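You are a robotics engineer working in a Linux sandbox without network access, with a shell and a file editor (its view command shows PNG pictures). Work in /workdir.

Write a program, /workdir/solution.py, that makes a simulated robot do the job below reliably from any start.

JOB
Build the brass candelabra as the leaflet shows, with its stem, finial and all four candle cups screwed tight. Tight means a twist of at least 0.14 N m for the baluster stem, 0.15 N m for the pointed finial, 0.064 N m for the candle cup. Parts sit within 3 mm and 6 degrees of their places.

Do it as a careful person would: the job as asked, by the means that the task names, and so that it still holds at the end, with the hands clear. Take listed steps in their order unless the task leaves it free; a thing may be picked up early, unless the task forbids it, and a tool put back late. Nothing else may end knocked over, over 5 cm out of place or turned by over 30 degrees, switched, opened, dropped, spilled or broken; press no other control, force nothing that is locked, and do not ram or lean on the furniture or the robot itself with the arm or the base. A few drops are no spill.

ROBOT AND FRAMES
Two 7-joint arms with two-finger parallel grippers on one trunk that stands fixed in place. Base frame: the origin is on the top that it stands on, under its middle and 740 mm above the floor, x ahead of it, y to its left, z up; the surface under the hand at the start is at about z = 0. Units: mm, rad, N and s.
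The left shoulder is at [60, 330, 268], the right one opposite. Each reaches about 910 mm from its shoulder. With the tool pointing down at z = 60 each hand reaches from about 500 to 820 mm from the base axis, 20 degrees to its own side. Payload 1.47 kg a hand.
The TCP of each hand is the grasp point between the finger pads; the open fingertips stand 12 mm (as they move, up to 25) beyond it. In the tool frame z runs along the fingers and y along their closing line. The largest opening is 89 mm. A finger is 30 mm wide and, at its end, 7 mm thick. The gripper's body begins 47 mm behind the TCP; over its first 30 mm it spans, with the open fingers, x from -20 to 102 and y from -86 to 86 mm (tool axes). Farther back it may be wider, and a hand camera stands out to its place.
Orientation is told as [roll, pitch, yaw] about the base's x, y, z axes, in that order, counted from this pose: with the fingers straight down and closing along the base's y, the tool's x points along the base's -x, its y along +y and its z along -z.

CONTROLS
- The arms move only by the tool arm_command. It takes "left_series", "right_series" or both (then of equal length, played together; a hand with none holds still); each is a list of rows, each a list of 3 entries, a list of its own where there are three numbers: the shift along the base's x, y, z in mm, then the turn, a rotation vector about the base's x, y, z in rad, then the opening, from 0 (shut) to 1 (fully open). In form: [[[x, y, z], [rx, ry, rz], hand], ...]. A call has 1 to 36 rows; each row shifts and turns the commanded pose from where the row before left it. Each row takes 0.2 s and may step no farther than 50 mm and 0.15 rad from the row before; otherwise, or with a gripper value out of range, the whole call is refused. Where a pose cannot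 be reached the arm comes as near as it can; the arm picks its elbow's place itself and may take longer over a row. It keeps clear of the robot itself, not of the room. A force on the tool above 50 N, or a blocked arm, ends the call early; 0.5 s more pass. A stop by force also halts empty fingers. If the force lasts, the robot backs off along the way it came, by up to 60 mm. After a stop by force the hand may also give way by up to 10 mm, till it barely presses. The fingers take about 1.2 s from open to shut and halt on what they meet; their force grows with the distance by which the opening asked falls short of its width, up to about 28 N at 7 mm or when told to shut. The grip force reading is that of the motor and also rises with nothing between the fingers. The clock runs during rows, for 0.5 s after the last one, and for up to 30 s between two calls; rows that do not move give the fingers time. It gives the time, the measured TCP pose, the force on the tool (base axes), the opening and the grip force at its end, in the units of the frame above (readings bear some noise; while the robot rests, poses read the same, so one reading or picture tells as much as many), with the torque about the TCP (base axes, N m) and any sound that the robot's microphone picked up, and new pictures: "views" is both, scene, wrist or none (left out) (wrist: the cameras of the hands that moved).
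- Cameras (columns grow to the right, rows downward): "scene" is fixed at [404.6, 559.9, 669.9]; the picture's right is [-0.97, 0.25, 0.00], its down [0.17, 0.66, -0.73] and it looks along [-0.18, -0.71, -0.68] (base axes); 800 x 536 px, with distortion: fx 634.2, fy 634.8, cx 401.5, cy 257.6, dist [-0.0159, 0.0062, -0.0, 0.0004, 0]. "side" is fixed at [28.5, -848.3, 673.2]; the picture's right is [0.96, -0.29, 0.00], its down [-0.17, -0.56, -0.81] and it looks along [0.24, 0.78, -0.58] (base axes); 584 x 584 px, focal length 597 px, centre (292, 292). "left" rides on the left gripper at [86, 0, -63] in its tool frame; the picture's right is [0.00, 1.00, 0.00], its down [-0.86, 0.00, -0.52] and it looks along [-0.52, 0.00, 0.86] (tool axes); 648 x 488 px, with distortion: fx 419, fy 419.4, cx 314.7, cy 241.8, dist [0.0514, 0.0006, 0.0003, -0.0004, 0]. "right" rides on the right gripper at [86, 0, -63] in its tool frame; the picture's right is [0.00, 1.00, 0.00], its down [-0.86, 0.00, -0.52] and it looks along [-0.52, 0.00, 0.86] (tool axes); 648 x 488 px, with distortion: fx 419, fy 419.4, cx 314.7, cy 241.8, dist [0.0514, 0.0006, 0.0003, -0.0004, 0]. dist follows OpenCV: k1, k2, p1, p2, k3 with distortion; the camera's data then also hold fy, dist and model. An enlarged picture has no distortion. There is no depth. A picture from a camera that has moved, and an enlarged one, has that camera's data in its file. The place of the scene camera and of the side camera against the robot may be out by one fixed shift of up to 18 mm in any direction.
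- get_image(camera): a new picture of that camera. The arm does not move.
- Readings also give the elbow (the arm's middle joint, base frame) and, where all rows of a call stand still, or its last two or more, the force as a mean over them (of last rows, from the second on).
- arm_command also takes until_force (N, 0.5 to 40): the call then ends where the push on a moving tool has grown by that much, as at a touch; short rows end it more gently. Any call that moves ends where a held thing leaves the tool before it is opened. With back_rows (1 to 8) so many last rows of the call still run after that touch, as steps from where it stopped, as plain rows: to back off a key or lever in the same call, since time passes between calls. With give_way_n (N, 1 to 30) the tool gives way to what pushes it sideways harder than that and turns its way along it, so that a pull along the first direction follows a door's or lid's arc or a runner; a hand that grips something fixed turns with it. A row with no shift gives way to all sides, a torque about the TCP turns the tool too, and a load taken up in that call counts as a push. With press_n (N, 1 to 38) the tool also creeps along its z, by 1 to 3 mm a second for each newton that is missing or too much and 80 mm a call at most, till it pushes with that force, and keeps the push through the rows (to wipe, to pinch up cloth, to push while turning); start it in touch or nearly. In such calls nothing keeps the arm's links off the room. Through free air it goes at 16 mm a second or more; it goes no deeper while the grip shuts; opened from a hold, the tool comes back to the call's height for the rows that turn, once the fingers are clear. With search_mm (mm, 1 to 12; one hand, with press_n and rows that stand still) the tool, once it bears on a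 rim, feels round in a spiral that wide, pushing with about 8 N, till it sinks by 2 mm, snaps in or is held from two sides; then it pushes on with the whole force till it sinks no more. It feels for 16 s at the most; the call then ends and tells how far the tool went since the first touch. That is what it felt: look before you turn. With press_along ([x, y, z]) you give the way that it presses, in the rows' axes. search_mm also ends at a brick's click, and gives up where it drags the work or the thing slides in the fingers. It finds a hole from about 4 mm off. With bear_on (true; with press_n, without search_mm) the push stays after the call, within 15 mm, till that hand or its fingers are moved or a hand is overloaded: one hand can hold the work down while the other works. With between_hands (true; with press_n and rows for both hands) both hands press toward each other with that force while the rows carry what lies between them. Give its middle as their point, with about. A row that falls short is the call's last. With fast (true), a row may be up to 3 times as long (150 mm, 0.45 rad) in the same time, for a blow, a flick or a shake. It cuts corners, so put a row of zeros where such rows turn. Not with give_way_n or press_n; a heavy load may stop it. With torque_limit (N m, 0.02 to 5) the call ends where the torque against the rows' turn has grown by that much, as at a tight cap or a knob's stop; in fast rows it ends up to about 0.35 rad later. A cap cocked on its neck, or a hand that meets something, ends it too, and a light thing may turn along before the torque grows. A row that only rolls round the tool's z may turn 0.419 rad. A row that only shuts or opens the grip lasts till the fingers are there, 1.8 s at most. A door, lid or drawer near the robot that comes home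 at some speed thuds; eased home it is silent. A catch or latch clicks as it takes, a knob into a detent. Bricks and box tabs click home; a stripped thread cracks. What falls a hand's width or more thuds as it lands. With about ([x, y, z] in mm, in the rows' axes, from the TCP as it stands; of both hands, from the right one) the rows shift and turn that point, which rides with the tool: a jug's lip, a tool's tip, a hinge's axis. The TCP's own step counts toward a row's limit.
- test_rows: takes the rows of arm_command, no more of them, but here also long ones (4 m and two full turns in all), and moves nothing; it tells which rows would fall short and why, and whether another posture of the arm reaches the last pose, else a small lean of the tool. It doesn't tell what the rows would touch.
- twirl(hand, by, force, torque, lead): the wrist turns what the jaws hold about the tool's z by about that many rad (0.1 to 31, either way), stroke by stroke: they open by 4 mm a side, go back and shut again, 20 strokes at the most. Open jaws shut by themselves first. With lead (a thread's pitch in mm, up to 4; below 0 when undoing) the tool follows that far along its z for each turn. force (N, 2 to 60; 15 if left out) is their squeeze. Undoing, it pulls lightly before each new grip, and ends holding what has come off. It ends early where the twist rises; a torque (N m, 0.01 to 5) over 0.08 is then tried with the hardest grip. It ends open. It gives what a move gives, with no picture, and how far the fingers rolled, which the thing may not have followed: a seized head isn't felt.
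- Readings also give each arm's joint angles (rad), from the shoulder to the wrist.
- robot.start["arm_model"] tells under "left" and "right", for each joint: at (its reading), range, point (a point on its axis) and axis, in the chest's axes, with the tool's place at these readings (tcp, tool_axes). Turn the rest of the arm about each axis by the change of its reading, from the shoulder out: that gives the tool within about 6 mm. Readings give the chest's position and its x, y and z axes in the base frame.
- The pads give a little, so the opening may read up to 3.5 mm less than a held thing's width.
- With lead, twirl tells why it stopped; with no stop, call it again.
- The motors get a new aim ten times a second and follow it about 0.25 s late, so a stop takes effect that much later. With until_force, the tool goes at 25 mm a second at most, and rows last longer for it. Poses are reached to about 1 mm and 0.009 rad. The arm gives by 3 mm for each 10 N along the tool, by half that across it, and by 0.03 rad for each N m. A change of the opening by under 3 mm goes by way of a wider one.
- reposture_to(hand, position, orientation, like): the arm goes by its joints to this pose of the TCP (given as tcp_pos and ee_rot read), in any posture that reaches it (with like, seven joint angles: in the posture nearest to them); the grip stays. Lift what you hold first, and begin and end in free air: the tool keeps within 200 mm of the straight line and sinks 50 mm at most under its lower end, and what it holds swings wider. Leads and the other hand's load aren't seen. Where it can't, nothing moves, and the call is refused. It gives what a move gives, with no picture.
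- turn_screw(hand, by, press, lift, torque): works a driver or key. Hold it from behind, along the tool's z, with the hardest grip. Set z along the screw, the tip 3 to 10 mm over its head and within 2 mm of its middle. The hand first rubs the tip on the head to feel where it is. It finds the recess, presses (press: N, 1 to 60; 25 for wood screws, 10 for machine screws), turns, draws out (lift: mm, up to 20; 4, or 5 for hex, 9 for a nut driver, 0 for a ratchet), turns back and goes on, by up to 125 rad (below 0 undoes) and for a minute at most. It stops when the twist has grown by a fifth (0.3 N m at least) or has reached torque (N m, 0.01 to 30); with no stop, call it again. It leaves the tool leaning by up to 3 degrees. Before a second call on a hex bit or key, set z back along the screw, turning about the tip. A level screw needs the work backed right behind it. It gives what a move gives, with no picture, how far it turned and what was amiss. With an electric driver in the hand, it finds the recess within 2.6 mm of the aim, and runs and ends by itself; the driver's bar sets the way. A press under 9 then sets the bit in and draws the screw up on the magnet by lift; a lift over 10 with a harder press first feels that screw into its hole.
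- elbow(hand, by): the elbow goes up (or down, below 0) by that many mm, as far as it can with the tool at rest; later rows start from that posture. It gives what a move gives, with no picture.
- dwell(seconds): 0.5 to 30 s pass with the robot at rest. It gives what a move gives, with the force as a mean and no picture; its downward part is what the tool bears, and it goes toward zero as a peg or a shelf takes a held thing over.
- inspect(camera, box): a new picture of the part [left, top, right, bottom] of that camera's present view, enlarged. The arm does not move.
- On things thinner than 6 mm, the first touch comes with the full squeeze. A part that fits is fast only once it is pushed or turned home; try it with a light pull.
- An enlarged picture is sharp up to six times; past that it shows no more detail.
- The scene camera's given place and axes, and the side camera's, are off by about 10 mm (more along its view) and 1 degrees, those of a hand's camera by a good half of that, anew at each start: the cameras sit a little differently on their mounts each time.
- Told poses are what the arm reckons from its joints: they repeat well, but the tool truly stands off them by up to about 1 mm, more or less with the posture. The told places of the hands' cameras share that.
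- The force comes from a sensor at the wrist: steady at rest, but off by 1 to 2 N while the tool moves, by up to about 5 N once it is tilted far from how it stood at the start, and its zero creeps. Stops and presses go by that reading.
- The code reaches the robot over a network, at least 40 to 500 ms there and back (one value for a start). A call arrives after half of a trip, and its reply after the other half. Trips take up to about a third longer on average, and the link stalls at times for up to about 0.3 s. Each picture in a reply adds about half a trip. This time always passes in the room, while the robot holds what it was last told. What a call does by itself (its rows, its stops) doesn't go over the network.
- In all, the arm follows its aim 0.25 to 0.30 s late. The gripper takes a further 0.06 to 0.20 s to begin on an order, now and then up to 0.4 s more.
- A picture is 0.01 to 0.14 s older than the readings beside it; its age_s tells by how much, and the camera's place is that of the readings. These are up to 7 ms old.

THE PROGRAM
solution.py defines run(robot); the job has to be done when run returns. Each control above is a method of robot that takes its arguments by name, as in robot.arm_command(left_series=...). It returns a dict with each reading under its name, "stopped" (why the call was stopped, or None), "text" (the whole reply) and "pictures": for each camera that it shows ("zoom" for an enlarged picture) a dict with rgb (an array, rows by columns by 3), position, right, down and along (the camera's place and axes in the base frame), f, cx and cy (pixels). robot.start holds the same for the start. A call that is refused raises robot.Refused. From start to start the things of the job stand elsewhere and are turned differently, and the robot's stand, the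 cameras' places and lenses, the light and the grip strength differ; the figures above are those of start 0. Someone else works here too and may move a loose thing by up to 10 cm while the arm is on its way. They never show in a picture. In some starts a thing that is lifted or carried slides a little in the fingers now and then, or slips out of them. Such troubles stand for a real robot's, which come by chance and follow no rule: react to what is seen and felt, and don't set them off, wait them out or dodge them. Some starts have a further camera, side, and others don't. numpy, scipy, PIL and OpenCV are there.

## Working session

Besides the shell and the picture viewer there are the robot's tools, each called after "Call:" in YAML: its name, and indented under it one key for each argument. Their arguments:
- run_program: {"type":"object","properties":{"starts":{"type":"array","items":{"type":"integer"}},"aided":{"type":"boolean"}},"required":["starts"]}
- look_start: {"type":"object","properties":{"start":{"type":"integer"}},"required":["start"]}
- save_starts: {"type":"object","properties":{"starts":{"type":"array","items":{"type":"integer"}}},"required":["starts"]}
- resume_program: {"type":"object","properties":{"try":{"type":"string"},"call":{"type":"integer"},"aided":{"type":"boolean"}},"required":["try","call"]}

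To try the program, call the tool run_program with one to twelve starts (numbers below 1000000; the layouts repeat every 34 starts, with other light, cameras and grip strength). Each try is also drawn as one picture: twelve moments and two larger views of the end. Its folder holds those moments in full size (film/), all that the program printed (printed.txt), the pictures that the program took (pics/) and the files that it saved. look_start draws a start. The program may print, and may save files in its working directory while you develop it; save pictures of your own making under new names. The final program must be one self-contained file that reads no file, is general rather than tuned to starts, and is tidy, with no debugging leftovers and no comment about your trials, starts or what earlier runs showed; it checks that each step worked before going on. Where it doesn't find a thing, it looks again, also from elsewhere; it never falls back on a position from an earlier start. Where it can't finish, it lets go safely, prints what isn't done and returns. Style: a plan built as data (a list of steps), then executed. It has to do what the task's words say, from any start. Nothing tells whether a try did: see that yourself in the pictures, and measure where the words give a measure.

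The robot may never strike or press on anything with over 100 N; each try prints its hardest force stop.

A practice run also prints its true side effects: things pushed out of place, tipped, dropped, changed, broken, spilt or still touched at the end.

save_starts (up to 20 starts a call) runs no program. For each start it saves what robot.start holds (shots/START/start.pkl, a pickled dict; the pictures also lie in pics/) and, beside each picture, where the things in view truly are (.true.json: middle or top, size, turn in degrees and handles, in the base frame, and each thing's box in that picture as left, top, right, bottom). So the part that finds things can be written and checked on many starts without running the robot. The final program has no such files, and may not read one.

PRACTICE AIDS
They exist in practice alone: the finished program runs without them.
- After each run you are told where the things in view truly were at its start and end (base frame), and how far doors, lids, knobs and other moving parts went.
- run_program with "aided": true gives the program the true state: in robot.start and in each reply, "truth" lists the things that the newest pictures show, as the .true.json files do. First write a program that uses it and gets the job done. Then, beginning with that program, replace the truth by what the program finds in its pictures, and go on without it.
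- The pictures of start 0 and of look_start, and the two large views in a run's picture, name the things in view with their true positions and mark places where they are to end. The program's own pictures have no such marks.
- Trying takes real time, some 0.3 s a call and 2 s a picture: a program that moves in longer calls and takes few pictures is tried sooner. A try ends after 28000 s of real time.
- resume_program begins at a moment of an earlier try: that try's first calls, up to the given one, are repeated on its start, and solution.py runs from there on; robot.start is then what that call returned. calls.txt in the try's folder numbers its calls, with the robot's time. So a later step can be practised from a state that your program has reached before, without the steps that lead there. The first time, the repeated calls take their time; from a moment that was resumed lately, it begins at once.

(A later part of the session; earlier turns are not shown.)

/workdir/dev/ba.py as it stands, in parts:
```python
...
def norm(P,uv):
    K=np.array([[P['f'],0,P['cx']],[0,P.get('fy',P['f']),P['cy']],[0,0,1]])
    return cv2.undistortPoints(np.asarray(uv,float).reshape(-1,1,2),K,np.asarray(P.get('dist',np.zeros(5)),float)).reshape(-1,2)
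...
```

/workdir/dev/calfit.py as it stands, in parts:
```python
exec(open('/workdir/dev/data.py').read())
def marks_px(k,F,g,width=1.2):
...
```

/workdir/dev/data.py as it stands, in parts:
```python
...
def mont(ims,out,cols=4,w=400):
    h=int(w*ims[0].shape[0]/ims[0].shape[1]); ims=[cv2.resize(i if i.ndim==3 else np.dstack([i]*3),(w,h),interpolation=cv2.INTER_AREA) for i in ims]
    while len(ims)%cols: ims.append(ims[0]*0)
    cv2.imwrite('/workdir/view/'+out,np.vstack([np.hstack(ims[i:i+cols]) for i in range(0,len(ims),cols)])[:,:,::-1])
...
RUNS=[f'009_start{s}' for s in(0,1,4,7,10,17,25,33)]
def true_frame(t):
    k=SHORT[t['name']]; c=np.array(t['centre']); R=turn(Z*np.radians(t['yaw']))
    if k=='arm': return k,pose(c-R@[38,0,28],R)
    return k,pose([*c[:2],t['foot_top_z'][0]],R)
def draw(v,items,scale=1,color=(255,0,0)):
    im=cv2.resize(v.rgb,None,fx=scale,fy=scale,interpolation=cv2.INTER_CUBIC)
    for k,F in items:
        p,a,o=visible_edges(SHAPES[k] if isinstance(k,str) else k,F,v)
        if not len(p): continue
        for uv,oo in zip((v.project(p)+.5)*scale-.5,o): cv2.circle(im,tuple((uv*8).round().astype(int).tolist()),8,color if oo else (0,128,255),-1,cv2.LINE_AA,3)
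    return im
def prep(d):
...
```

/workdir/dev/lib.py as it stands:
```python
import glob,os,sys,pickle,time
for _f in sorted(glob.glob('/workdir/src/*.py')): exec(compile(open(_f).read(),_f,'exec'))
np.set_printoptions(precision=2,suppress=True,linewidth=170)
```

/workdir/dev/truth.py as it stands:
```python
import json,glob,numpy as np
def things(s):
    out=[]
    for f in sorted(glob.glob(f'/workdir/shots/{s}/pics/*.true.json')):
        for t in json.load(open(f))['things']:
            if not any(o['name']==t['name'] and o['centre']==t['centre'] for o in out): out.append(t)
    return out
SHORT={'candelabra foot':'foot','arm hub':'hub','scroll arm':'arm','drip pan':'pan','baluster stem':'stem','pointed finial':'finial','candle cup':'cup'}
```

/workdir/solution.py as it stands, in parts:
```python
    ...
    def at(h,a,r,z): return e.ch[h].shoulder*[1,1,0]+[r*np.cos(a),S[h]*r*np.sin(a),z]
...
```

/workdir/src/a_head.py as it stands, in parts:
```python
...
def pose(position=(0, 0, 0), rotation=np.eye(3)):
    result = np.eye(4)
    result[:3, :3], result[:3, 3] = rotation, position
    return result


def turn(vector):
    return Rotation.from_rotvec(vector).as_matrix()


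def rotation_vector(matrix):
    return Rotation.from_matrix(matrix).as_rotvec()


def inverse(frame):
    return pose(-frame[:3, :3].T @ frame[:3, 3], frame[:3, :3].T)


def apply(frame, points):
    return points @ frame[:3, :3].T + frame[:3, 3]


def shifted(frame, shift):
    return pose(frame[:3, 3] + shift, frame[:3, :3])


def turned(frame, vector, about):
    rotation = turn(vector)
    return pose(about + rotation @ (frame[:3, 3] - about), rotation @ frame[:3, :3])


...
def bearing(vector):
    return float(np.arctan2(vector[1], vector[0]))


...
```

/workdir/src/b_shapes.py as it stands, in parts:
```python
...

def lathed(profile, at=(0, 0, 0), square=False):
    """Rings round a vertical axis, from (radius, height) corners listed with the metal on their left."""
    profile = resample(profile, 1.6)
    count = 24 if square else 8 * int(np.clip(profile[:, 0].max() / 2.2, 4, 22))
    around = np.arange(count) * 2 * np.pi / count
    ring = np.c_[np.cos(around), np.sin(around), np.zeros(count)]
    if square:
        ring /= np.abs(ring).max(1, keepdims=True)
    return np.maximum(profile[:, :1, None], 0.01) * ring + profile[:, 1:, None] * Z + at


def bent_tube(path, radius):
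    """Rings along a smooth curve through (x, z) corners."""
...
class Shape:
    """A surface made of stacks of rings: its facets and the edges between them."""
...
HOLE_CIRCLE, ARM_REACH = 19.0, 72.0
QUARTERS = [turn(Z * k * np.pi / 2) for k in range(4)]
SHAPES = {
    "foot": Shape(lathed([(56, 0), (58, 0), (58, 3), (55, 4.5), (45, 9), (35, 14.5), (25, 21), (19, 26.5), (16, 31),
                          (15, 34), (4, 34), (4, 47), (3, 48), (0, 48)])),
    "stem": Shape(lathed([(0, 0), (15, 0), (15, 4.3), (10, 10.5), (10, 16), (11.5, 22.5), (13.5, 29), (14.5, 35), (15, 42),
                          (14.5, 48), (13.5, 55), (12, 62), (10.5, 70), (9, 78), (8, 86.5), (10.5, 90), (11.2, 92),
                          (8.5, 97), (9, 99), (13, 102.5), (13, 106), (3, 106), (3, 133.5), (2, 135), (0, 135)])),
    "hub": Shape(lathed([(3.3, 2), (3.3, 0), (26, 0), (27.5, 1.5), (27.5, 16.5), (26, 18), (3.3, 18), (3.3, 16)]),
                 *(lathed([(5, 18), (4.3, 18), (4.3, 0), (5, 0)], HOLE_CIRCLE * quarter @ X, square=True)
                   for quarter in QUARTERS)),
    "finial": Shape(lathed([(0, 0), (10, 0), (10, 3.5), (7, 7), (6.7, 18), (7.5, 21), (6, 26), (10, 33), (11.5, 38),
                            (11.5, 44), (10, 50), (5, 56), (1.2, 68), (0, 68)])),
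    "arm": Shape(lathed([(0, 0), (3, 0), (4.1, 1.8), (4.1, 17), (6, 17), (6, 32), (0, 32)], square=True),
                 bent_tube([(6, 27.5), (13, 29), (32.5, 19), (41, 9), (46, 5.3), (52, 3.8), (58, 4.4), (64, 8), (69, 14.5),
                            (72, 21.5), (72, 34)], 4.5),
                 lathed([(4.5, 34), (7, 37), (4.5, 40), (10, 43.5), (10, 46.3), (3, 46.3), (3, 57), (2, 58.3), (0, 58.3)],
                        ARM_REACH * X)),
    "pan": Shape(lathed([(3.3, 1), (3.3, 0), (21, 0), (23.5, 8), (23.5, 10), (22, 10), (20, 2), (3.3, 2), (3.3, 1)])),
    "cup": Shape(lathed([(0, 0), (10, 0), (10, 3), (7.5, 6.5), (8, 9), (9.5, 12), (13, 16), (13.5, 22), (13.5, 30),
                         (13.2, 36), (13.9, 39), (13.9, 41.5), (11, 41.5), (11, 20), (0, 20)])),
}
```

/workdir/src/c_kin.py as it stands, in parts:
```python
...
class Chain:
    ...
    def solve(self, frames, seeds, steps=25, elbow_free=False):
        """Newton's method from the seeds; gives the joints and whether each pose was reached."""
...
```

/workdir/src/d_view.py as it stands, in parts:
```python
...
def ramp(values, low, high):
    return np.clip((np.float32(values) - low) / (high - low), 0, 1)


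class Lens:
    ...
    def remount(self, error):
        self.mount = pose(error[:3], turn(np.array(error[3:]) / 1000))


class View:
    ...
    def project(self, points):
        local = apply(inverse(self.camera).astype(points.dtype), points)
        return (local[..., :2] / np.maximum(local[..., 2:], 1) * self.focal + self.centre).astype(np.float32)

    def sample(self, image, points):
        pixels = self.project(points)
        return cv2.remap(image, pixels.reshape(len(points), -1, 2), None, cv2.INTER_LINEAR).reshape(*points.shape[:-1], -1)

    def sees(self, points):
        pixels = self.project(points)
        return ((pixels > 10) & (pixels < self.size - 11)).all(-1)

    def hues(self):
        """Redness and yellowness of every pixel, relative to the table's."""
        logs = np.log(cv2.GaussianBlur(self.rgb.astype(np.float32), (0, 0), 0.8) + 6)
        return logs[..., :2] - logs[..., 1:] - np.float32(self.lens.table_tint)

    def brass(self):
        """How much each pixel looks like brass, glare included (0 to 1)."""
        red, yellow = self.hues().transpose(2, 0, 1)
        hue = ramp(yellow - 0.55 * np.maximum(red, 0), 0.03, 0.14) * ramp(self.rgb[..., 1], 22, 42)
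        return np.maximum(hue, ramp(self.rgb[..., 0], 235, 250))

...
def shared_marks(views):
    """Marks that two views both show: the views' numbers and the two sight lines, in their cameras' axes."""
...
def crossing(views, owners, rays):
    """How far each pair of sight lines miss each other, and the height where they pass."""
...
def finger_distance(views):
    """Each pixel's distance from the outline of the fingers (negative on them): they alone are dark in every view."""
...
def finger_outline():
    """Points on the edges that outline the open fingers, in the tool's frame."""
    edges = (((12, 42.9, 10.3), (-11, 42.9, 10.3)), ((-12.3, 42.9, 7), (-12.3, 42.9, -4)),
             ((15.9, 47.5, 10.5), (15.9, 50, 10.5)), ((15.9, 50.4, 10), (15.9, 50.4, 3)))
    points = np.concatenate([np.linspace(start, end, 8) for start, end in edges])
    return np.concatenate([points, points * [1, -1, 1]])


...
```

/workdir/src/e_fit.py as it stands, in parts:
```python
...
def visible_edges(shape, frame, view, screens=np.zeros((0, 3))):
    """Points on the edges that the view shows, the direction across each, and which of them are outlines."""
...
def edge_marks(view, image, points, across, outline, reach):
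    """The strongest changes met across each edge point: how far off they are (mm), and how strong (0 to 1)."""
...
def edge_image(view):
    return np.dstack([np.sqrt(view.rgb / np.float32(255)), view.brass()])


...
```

View /workdir/view/a.png

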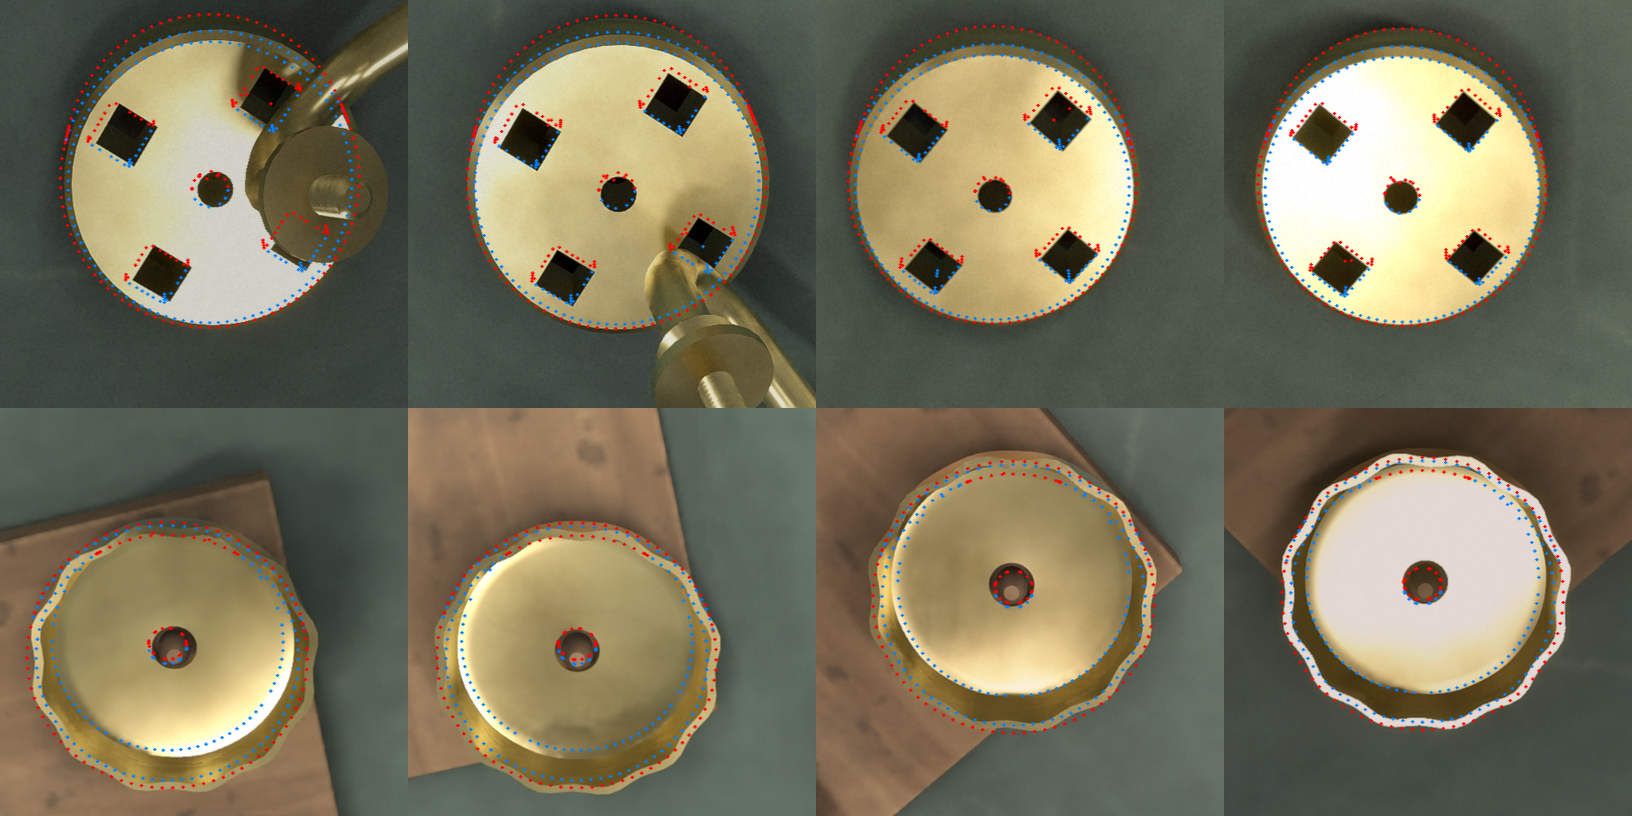

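```bash
cd /workdir; python - <<'E'
s=open('src/b_shapes.py').read()
s=s.replace('''def lathed(profile, at=(0, 0, 0), square=False):''','''def lathed(profile, at=(0, 0, 0), square=False, scallops=0.0):''')
s=s.replace('''    return np.maximum(profile[:, :1, None], 0.01) * ring + profile[:, 1:, None] * Z + at
''','''    radius = profile[:, :1] + scallops * np.cos(12 * around) * (profile[:, :1] > 15) * profile[:, 1:] / 10
    return np.maximum(radius, 0.01)[..., None] * ring + profile[:, 1:, None] * Z + at
''')
s=s.replace('''lathed([(3.3, 1), (3.3, 0), (21, 0), (23.5, 8), (23.5, 10), (22, 10), (20, 2), (3.3, 2), (3.3, 1)])''','''lathed([(3.9, 1), (3.9, 0), (21.5, 0), (23.5, 10), (22.2, 10), (20.6, 2), (3.9, 2), (3.9, 1)], scallops=0.5)''')
s=s.replace("np.clip(profile[:, 0].max() / 2.2, 4, 22)","np.clip(profile[:, 0].max() / 1.9, 4, 22)")
open('src/b_shapes.py','w').write(s)
E
cat > dev/shapeba.py <<'E'
exec(open('/workdir/dev/data.py').read())
import re,ast
src=open('/workdir/src/b_shapes.py').read()
PRO={k:np.array(ast.literal_eval(re.search(r'"%s": Shape\(lathed\((\[.*?\])'%k,src,re.S).group(1)),float) for k in('foot','stem','hub','finial','pan','cup')}
P0={k:v.copy() for k,v in PRO.items()}
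EX=np.array([19,4.3,.5]); FING=np.array([12.3,42.9,10.3,15.9,50.4,10.5])
def build():
    for k,p in PRO.items():
        st=[lathed(p,scallops=EX[2]*(k=='pan'))]
        if k=='hub': st+=[lathed([(5,18),(EX[1],18),(EX[1],0),(5,0)],EX[0]*q@X,square=True) for q in QUARTERS]
        SHAPES[k]=Shape(*st)
def fing(f):
    x0,y0,z0,x1,y1,z1=f
    L=np.concatenate([np.linspace(a,b,8) for a,b in(((12,y0,z0),(-11,y0,z0)),((-x0,y0,7),(-x0,y0,-4)),((x1,47.5,z1),(x1,50,z1)),((x1,y1,10),(x1,y1,3)))]); return np.r_[L,L*[1,-1,1]]
def proj(v,p):
    l=apply(inverse(v.camera),p); return l[:,:2]/l[:,2:]*v.focal+v.centre
H=[];OB=[]
for d in RUNS:
    lens,V,T,G,C=prep(d)
    for h in lens:
        W=[v for v in V if v.cam==h and v.tag=='survey']; O,R=shared_marks(W); m,z=crossing(W,O,R); k=(abs(m)<3)&(z>-10)&(z<250)
        H.append(dict(d=d,h=h,lens=lens[h],W=W,O=O[k],R=R[k],e=C[h].copy(),sdf=finger_distance(W).astype(np.float32),dz=0.))
        for v in W: v.rgb=None
        for t,g in G:
            k,F=true_frame(t)
            if g[0].cam==h and t['tilt']<2 and k!='arm': OB.append(dict(k=k,F=F,g=g,H=len(H)-1,z=F[2,3] if k=='pan' else 0.))
off={};n=0
for k in PRO: off[k]=n; n+=2*len(PRO[k])
oE=n; oF=n+3; oH=oF+6; oO=oH+7*len(H); N=oO+4*len(OB)
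for it in range(6):
    build(); J=[];r=[];w=[]; cnt={k:np.zeros(len(PRO[k])) for k in PRO}
    def add(j,rr,sig,scale=2):
        J.append(j/sig); r.append(rr/sig); w.append(1/(1+(rr/sig/scale)**2) if scale else np.ones(len(rr)))
    for i,h in enumerate(H):
        def f(x):
            h['lens'].remount(h['e']+x[:6]); v=h['W'][0]; px=proj(v,apply(v.tool,fing(FING+x[6:])))
            return np.r_[ndimage.map_coordinates(h['sdf'],px.T[::-1],order=1,mode='nearest')*ramp((v.size-px).min(1),2,12),crossing(h['W'],h['O'],h['R'])[0]]
        j=np.array([(f(e*.1)-f(-e*.1))/.2 for e in np.eye(12)]).T; r0=f(np.zeros(12)); jj=np.zeros((len(r0),N),np.float32); jj[:,oH+7*i:oH+7*i+6]=j[:,:6]; jj[:,oF:oF+6]=j[:,6:]
        add(jj[:64],-r0[:64],1.); add(jj[64:],-r0[64:],1.5,1)
    A=np.zeros((N,N)); b=np.zeros(N)
    def flush():
        global A,b
        for j,rr,ww in zip(J,r,w): A+=j.T@(j*ww[:,None]); b+=j.T@(rr*ww)
        J.clear();r.clear();w.clear()
    flush(); stats={}
    for i,o in enumerate(OB):
        k=o['k']; h=H[o['H']]
        if it==0:
            c=[fit(SHAPES[k],turned(o['F'],Z*a,o['F'][:3,3]),o['g'],(2,2,.5,.1,.1,8),reach=(2,1),play=.6) for a in((0,.17,.35) if k=='pan' else (0,))]
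            F=max(c,key=lambda c:c[1])[0]; o['F']=pose([*F[:2,3],o['z']],turn(Z*bearing(F[:3,0])))
        F=o['F']
        for v in o['g']:
            p,a,ol=visible_edges(SHAPES[k],F,v); pl,st=edge_marks(v,edge_image(v),p,a,ol,1.6)
            ww=st*np.exp(-.5*(pl/(1. if it<3 else .5))**2); ii=ww.argmax(1); rr=np.arange(len(p)); ok=ww[rr,ii]>.15
            p,a,pl=p[ok],a[ok],pl[rr,ii][ok]; l=apply(inverse(F),p); al=a@F[:3,:3]; rad=np.hypot(l[:,0],l[:,1]); ar=(al[:,:2]*l[:,:2]).sum(1)/np.maximum(rad,.1)
            j=np.zeros((len(p),N),np.float32); pr=PRO[k]; q=np.c_[rad,l[:,2]]; s=pr[1:]-pr[:-1]
            t=np.clip(((q[:,None]-pr[:-1])*s).sum(2)/(s*s).sum(1),0,1); dist=np.linalg.norm(q[:,None]-pr[:-1]-t[...,None]*s,axis=2); seg=dist.argmin(1); rr=np.arange(len(p)); t=t[rr,seg]
            hole=(k=='hub')&(rad>10)&(rad<24.5)
            for c,ww in((seg,1-t),(seg+1,t)):
                j[rr,off[k]+2*c]+=ww*ar*~hole; j[rr,off[k]+2*c+1]+=ww*al[:,2]*~hole; np.add.at(cnt[k],c,ww*~hole)
            if k=='hub':
                dr=np.array([Q@X for Q in QUARTERS]); dr=dr[(l@dr.T).argmax(1)]; j[:,oE]=hole*(al*dr).sum(1); j[:,oE+1]=hole*((l-EX[0]*dr)*al)[:,:2].sum(1)/EX[1]
            if k=='pan': j[:,oE+2]=ar*np.cos(12*np.arctan2(l[:,1],l[:,0]))*(rad>15)*l[:,2]/10
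            j[:,oO+4*i:oO+4*i+3]=a; j[:,oO+4*i+3]=np.cross(p-F[:3,3],a)[:,2]/30
            cam=v.camera; c0=oH+7*o['H']; j[:,c0:c0+3]=-a@cam[:3,:3]; j[:,c0+3:c0+6]=-np.cross(p-cam[:3,3],a)@cam[:3,:3]/1000
            add(j,pl,1.2,.25); stats.setdefault(k,[]).append(np.median(abs(pl)))
        flush()
        c0=oH+7*o['H']+6; e=np.zeros(N); e[oO+4*i+2]=1; e[c0]=-1; A+=np.outer(e,e)/.4**2; b+=e*(o['z']+h['dz']-F[2,3])/.4**2
        A[oO+4*i+3,oO+4*i+3]+=.5
    for i,h in enumerate(H): c=oH+7*i+6; A[c,c]+=1/.5**2; b[c]-=h['dz']/.5**2
    for k,p in PRO.items():
        sg=np.full(p.shape,.5); sg[P0[k][:,0]==0,0]=1e-3; sg[(P0[k][:,1]==0)|(P0[k][:,1]==P0[k][:,1].max()),1]=1e-3; sg[:,1]*=2
        ix=np.arange(off[k],off[k]+p.size); A[ix,ix]+=1/sg.ravel()**2; b[ix]+=((P0[k]-p)/sg**2).ravel()
        for c in range(len(p)-1):
            for ax in(0,1):
                if P0[k][c,ax]==P0[k][c+1,ax]: e=np.zeros(N); e[off[k]+2*c+ax]=1; e[off[k]+2*c+2+ax]=-1; A+=np.outer(e,e)*400; b+=e*400*(p[c+1,ax]-p[c,ax])
    A+=np.eye(N)*.01; x=np.linalg.solve(A,b)
    for k,p in PRO.items(): p+=x[off[k]:off[k]+p.size].reshape(-1,2)
    EX+=x[oE:oE+3]; FING+=x[oF:oF+6]
    for i,h in enumerate(H): h['e']+=x[oH+7*i:oH+7*i+6]; h['dz']+=x[oH+7*i+6]; h['lens'].remount(h['e'])
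    for i,o in enumerate(OB): y=x[oO+4*i:oO+4*i+4]; o['F']=shifted(turned(o['F'],Z*y[3]/30,o['F'][:3,3]),y[:3])
    print(it,{k:np.mean(v).round(2) for k,v in stats.items()},EX,FING,np.round([h['dz'] for h in H],1),flush=True)
for k,p in PRO.items(): print(k,[tuple(c) for c in p.round(1).tolist()],cnt[k].round())
print([(o['k'],H[o['H']]['h'][0],round(o['F'][2,3]-o['z'],1)) for o in OB])
E
time python dev/shapeba.py 2>&1 | sed 's/np.float[0-9]*//g'
```

```text
0 {'foot': (0.3), 'stem': (0.32), 'finial': (0.27), 'hub': (0.34), 'cup': (0.34), 'pan': (0.37)} [18.95  4.09  0.5 ] [12.31 43.29 10.42 16.27 50.7  10.44] [-0.4 -0.5 -0.  -0.1 -0.  -0.5 -0.4 -0.3 -0.7 -0.2 -0.3 -0.2 -0.  -0.3 -0.3 -0.4]
1 {'foot': (0.1), 'stem': (0.2), 'finial': (0.16), 'hub': (0.17), 'cup': (0.18), 'pan': (0.19)} [18.93  4.03  0.54] [12.42 43.42 10.46 16.28 50.83 10.45] [-0.4 -0.5 -0.1 -0.  -0.  -0.6 -0.5 -0.3 -0.9 -0.3 -0.3 -0.2  0.  -0.3 -0.3 -0.5]
2 {'foot': (0.09), 'stem': (0.18), 'finial': (0.15), 'hub': (0.15), 'cup': (0.15), 'pan': (0.16)} [18.92  4.    0.55] [12.53 43.49 10.46 16.22 50.92 10.46] [-0.4 -0.5 -0.1  0.  -0.  -0.6 -0.5 -0.3 -0.9 -0.3 -0.2 -0.2  0.1 -0.2 -0.2 -0.5]
3 {'foot': (0.09), 'stem': (0.15), 'finial': (0.11), 'hub': (0.14), 'cup': (0.11), 'pan': (0.12)} [18.92  4.    0.54] [12.63 43.55 10.48 16.16 50.97 10.46] [-0.3 -0.5 -0.2  0.  -0.  -0.5 -0.5 -0.2 -0.8 -0.3 -0.2 -0.1  0.1 -0.2 -0.2 -0.4]
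4 {'foot': (0.08), 'stem': (0.13), 'finial': (0.1), 'hub': (0.13), 'cup': (0.11), 'pan': (0.1)} [18.92  4.    0.55] [12.74 43.6  10.5  16.1  51.02 10.45] [-0.3 -0.5 -0.2  0.1  0.  -0.5 -0.4 -0.2 -0.8 -0.3 -0.2 -0.1  0.1 -0.2 -0.2 -0.4]
5 {'foot': (0.08), 'stem': (0.14), 'finial': (0.1), 'hub': (0.13), 'cup': (0.1), 'pan': (0.1)} [18.93  4.    0.56] [12.86 43.66 10.51 16.03 51.08 10.45] [-0.2 -0.4 -0.1  0.1  0.1 -0.5 -0.4 -0.2 -0.8 -0.2 -0.2 -0.   0.2 -0.1 -0.1 -0.4]
foot [(55.9, 0.0), (57.7, 0.0), (57.9, 4.2), (55.0, 4.5), (45.0, 9.0), (35.0, 14.5), (25.0, 21.0), (19.0, 26.5), (16.0, 31.0), (15.1, 33.7), (3.8, 33.7), (3.8, 46.8), (3.1, 48.0), (0.0, 48.0)] [   5. 1110. 4962.   16.    0.    0.    0.    0.    0. 1366.  286.   54.  326.    0.]
stem [(0.0, -0.0), (15.0, -0.0), (15.0, 4.3), (10.0, 10.5), (10.0, 16.0), (11.4, 22.6), (14.1, 28.6), (14.6, 35.0), (14.8, 42.0), (14.0, 47.7), (13.0, 54.7), (11.7, 61.8), (10.4, 70.0), (9.0, 78.0), (8.0, 86.5), (10.5, 90.0), (11.2, 91.8), (8.5, 97.0), (9.0, 99.0), (13.0, 104.4), (13.0, 105.1), (2.9, 105.1), (2.9, 132.9), (2.0, 135.0), (0.0, 135.0)] [  1. 547. 220.   0.   2.   4. 348. 300. 488. 267. 266. 329. 197.   6.   1.   0. 313.   4.   1. 435. 975. 299. 359. 245.   0.]
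hub [(3.2, 2.0), (3.2, -0.0), (26.0, -0.0), (27.9, 1.2), (27.9, 16.3), (26.5, 18.0), (3.2, 18.0), (3.2, 16.0)] [   0.   39.    5. 1527. 3151. 3034.  541.   31.]
finial [(-0.0, -0.0), (9.9, -0.0), (9.9, 3.4), (7.0, 7.0), (6.7, 18.0), (7.5, 21.0), (6.0, 26.0), (10.0, 33.0), (11.8, 38.1), (11.8, 43.1), (9.9, 49.2), (5.7, 57.4), (1.0, 68.0), (0.0, 68.0)] [  1. 606. 240.   1.   2.   1.   0.   0. 381. 510. 445. 154. 203.   0.]
pan [(3.8, 1.0), (3.8, -0.0), (21.8, -0.0), (24.0, 10.0), (22.4, 10.0), (20.8, 2.3), (3.8, 2.3), (3.8, 1.0)] [  17.  213.   98. 1937. 1294. 1061.  375.    0.]
cup [(-0.0, 0.0), (9.9, 0.0), (9.9, 3.0), (7.5, 6.5), (8.0, 9.0), (9.5, 12.0), (12.9, 15.6), (13.4, 22.1), (13.4, 30.0), (13.8, 36.2), (14.4, 40.0), (14.5, 41.5), (11.4, 41.5), (11.4, 19.8), (-0.0, 19.8)] [   0.  285.    0.    0.    0.    1.  268.  137.  112.  192.  218. 1251.  689.  141.    0.]
[('foot', 'l', (-0.1)), ('stem', 'l', (-0.4)), ('finial', 'l', (-0.2)), ('hub', 'r', (-0.3)), ('cup', 'r', (-0.8)), ('pan', 'l', (-0.2)), ('foot', 'r', (0.4)), ('hub', 'r', (0.1)), ('stem', 'r', (0.0)), ('finial', 'r', (0.0)), ('foot', 'l', (0.2)), ('stem', 'l', (0.1)), ('finial', 'l', (0.0)), ('pan', 'l', (0.1)), ('hub', 'r', (-0.4)), ('cup', 'r', (-0.8)), ('stem', 'l', (-0.4)), ('cup', 'l', (-0.7)), ('foot', 'r', (-0.0)), ('hub', 'r', (-0.4)), ('hub', 'l', (-0.7)), ('stem', 'l', (-0.9)), ('finial', 'l', (-0.8)), ('cup', 'l', (-1.2)), ('pan', 'r', (-0.4)), ('foot', 'l', (0.0)), ('finial', 'l', (-0.1)), ('pan', 'l', (-0.5)), ('hub', 'r', (-0.0)), ('stem', 'r', (0.1)), ('cup', 'r', (-0.2)), ('foot', 'l', (0.3)), ('hub', 'r', (-0.1)), ('stem', 'r', (-0.5)), ('finial', 'r', (-0.1)), ('pan', 'r', (0.1)), ('foot', 'l', (-0.2)), ('stem', 'l', (-0.2)), ('hub', 'r', (-0.1)), ('finial', 'r', (-0.5)), ('cup', 'r', (-0.8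))]
real	1m21.823s
user	1m37.099s
sys	0m3.057s
```

```bash
cd /workdir; python - <<'E'
s=open('src/b_shapes.py').read()
i=s.index('SHAPES = {')
s=s[:i]+'''SHAPES = {
    "foot": Shape(lathed([(56, 0), (57.8, 0), (57.8, 4.2), (55, 5), (45, 9), (35, 14.5), (25, 21), (19, 26.5), (16, 31),
                          (15.1, 33.7), (3.8, 33.7), (3.8, 46.8), (3.1, 48), (0, 48)])),
    "stem": Shape(lathed([(0, 0), (15, 0), (15, 4.3), (10, 10.5), (10, 16), (11.4, 22), (14, 29), (14.7, 35), (14.8, 42),
                          (14, 48), (13, 55), (11.7, 62), (10.4, 70), (9, 78), (8, 86.5), (10.5, 90), (11.2, 92),
                          (8.5, 97), (9, 99), (13, 104), (13, 105.2), (2.9, 105.2), (2.9, 133), (2, 135), (0, 135)])),
    "hub": Shape(lathed([(3.2, 2), (3.2, 0), (26.5, 0), (27.9, 1.4), (27.9, 16.3), (26.5, 18), (3.2, 18), (3.2, 16)]),
                 *(lathed([(5, 18), (4, 18), (4, 0), (5, 0)], HOLE_CIRCLE * quarter @ X, square=True)
                   for quarter in QUARTERS)),
    "finial": Shape(lathed([(0, 0), (9.9, 0), (9.9, 3.4), (7, 7), (6.7, 18), (7.5, 21), (6, 26), (10, 33), (11.8, 38),
                            (11.8, 43), (9.9, 49), (5.7, 57.4), (1, 68), (0, 68)])),
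    "arm": Shape(lathed([(0, 0), (3, 0), (3.9, 1.8), (3.9, 17), (6, 17), (6, 32), (0, 32)], square=True),
                 bent_tube([(6, 27.5), (13, 29), (32.5, 19), (41, 9), (46, 5.3), (52, 3.8), (58, 4.4), (64, 8), (69, 14.5),
                            (72, 21.5), (72, 34)], 4.5),
                 lathed([(4.5, 34), (7, 37), (4.5, 40), (10, 43.5), (10, 46.3), (3, 46.3), (3, 57), (2, 58.3), (0, 58.3)],
                        ARM_REACH * X)),
    "pan": Shape(lathed([(3.8, 1), (3.8, 0), (21.8, 0), (24, 10), (22.4, 10), (20.8, 2.3), (3.8, 2.3), (3.8, 1)],
                        scallops=0.55)),
    "cup": Shape(lathed([(0, 0), (9.9, 0), (9.9, 3), (7.5, 6.5), (8, 9), (9.5, 12), (12.9, 15.6), (13.4, 22), (13.4, 30),
                         (13.8, 36), (14.4, 40), (14.4, 41.5), (11.4, 41.5), (11.4, 20), (0, 20)])),
}
'''
open('src/b_shapes.py','w').write(s)
s=open('src/d_view.py').read()
i=s.index('    edges = (((12, 42.9'); j=s.index('    points = np.concatenate([np.linspace(start, end, 8)')
s=s[:i]+'''    edges = (((12, 43.7, 10.5), (-11, 43.7, 10.5)), ((-12.9, 43.7, 7), (-12.9, 43.7, -4)),
             ((16, 48, 10.5), (16, 50.5, 10.5)), ((16, 51.1, 10), (16, 51.1, 3)))
'''+s[j:]
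open('src/d_view.py','w').write(s)
E
rm runs/009_*/cal.pkl
cat > /tmp/v.py <<'E'
exec(open('/workdir/dev/data.py').read())
ims=[]
for d in RUNS:
    lens,V,T,G,C=prep(d)
    for t,g in G:
        k,F=true_frame(t)
        if k!='arm' or t['tilt']>3: continue
        F2,s=fit(SHAPES[k],F,g,(3,3,3,3,3,3)); print(d,t['size'],t['foot_top_z'],(F2-F)[:3,3],np.degrees(rotation_vector(F[:3,:3].T@F2[:3,:3])),round(s,2))
        if len(ims)<6:
            for v in g[:3]: ims.append(draw(v,[(k,F2)],1)[40:-40,70:-70])
mont(ims,'a.png',3,508)
E
python /tmp/v.py
```

```text
009_start1 [88.0, 20.0, 60.0] [-3.0, 58.0] [-0.61 -0.49 -0.93] [-0.03 -0.19 -0.16] 0.37
009_start7 [88.0, 20.0, 60.0] [-3.0, 58.0] [-0.71 -0.21 -1.33] [ 0.2  -0.43  0.51] 0.32
009_start10 [88.0, 20.0, 60.0] [-3.0, 58.0] [ 0.51 -0.13 -2.07] [ 0.03 -0.5   0.36] 0.36
009_start17 [88.0, 20.0, 60.0] [-3.0, 58.0] [ 0.89  0.29 -1.45] [ 0.19 -0.62 -0.29] 0.34
009_start25 [88.0, 20.0, 60.0] [-3.0, 58.0] [-0.24 -0.53 -0.59] [-0.07 -0.03  0.16] 0.32
009_start33 [88.0, 20.0, 60.0] [-3.0, 58.0] [-0.34 -0.53 -0.82] [-0.38  0.2  -0.36] 0.38
```

View /workdir/view/a.png

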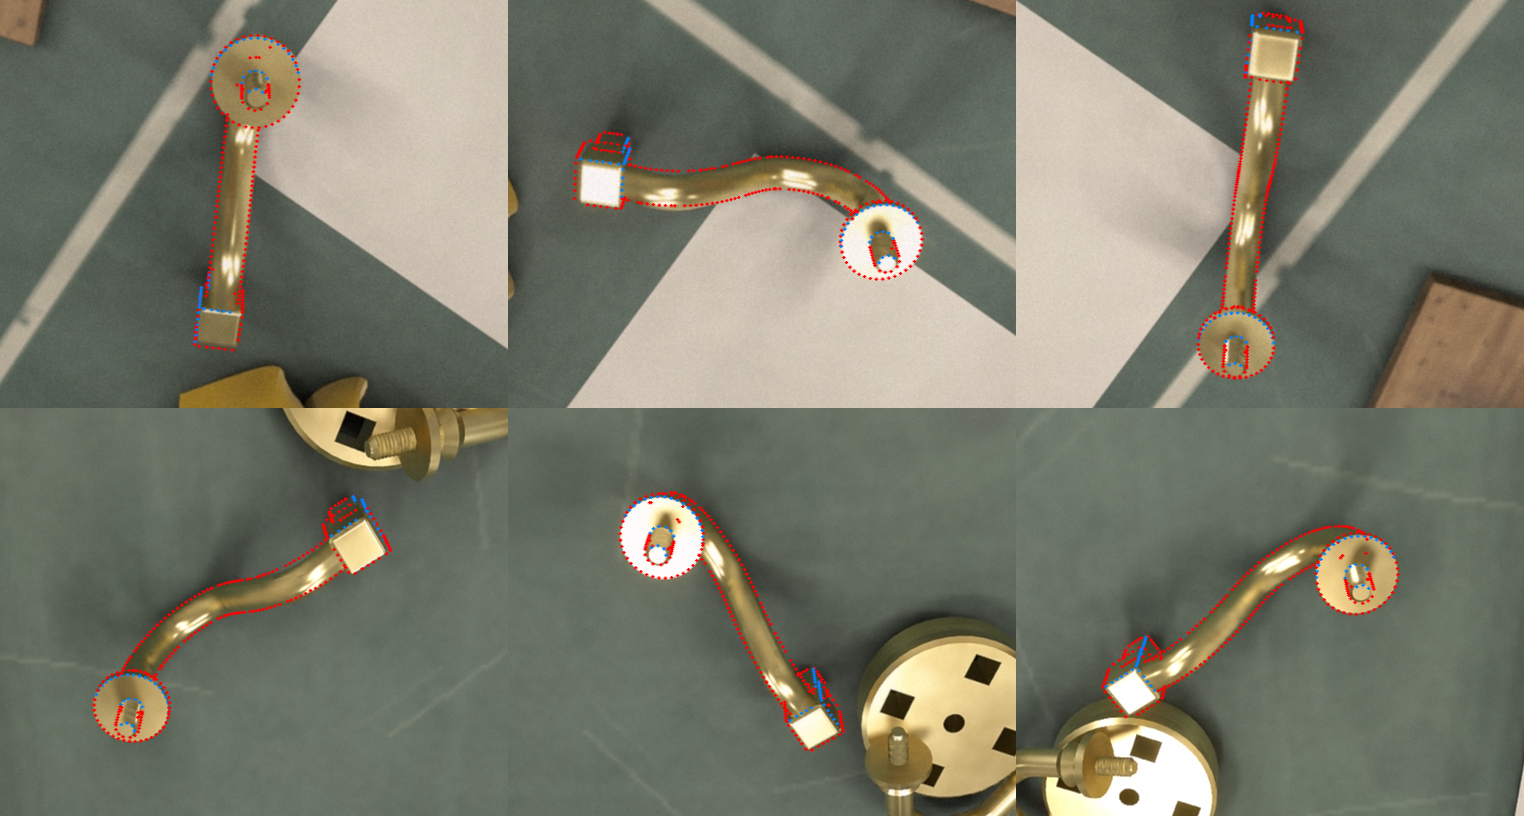

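```bash
cd /workdir; cat > /tmp/v.py <<'E'
exec(open('/workdir/dev/data.py').read())
ims=[];P=np.zeros((8,400,400,3),np.uint8)
for n,d in enumerate(RUNS):
    lens,V,T,G,C=prep(d); W=[v for v in V if v.tag=='survey']
    v=W[(1,17,5,20,9,2,13,22)[n]]; ims+=[v.rgb,np.uint8(v.brass()*255)]
    B=[];A=[]
    for v in W:
        hu=v.hues(); A.append(hu[::7,::7].reshape(-1,2))
        for t in T:
            if t['tilt']>3: continue
            k,F=true_frame(t)
            if k=='arm': continue
            S=SHAPES[k]; p=apply(F,S.skin-2*S.skin_normals); p=p[v.sees(p)&(v.project(p)[:,1]<320)]
            if len(p)>5: x=v.sample(np.dstack([hu,v.rgb[...,1].astype(np.float32)]),p[:,None])[:,0]; B.append(x)
    B=np.concatenate(B); A=np.concatenate(A)
    for c,x in((1,A),(0,B)):
        Hh=np.histogram2d(x[:,1],x[:,0],400,[[-.4,1.6],[-.6,1.4]])[0]; Hh=cv2.GaussianBlur(Hh,(0,0),1.5); P[n,::-1,:,c]=np.clip(np.log1p(Hh*8)*55,0,255)
    P[n,320,:,2]=255;P[n,:,120,2]=255;P[n,220,::4,2]=255;P[n,::4,220,2]=255
    print(d,lens['left'].table_tint,lens['right'].table_tint,np.quantile(B[:,2],[.02,.1,.5,.9]))
mont(ims,'a.png',4,400); mont(list(P),'b.png',4,300)
E
python /tmp/v.py
```

```text
009_start0 [-0.13  0.05] [-0.12  0.1 ] [ 43.77  58.44  88.61 188.02]
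009_start1 [-0.09  0.1 ] [-0.16  0.06] [ 53.33  71.52 115.31 238.82]
009_start4 [-0.12  0.09] [-0.09  0.14] [ 55.66  69.81 112.75 229.02]
009_start7 [-0.09  0.12] [-0.08  0.12] [ 46.91  64.08 101.75 228.11]
009_start10 [-0.08  0.12] [-0.12  0.11] [ 44.57  59.78  94.53 215.56]
009_start17 [-0.18  0.05] [-0.13  0.08] [ 53.97  68.53 111.66 240.74]
009_start25 [-0.17  0.05] [-0.09  0.09] [ 55.63  70.44 115.66 235.  ]
009_start33 [-0.07  0.11] [-0.13  0.1 ] [ 44.89  58.65  97.31 220.84]
```

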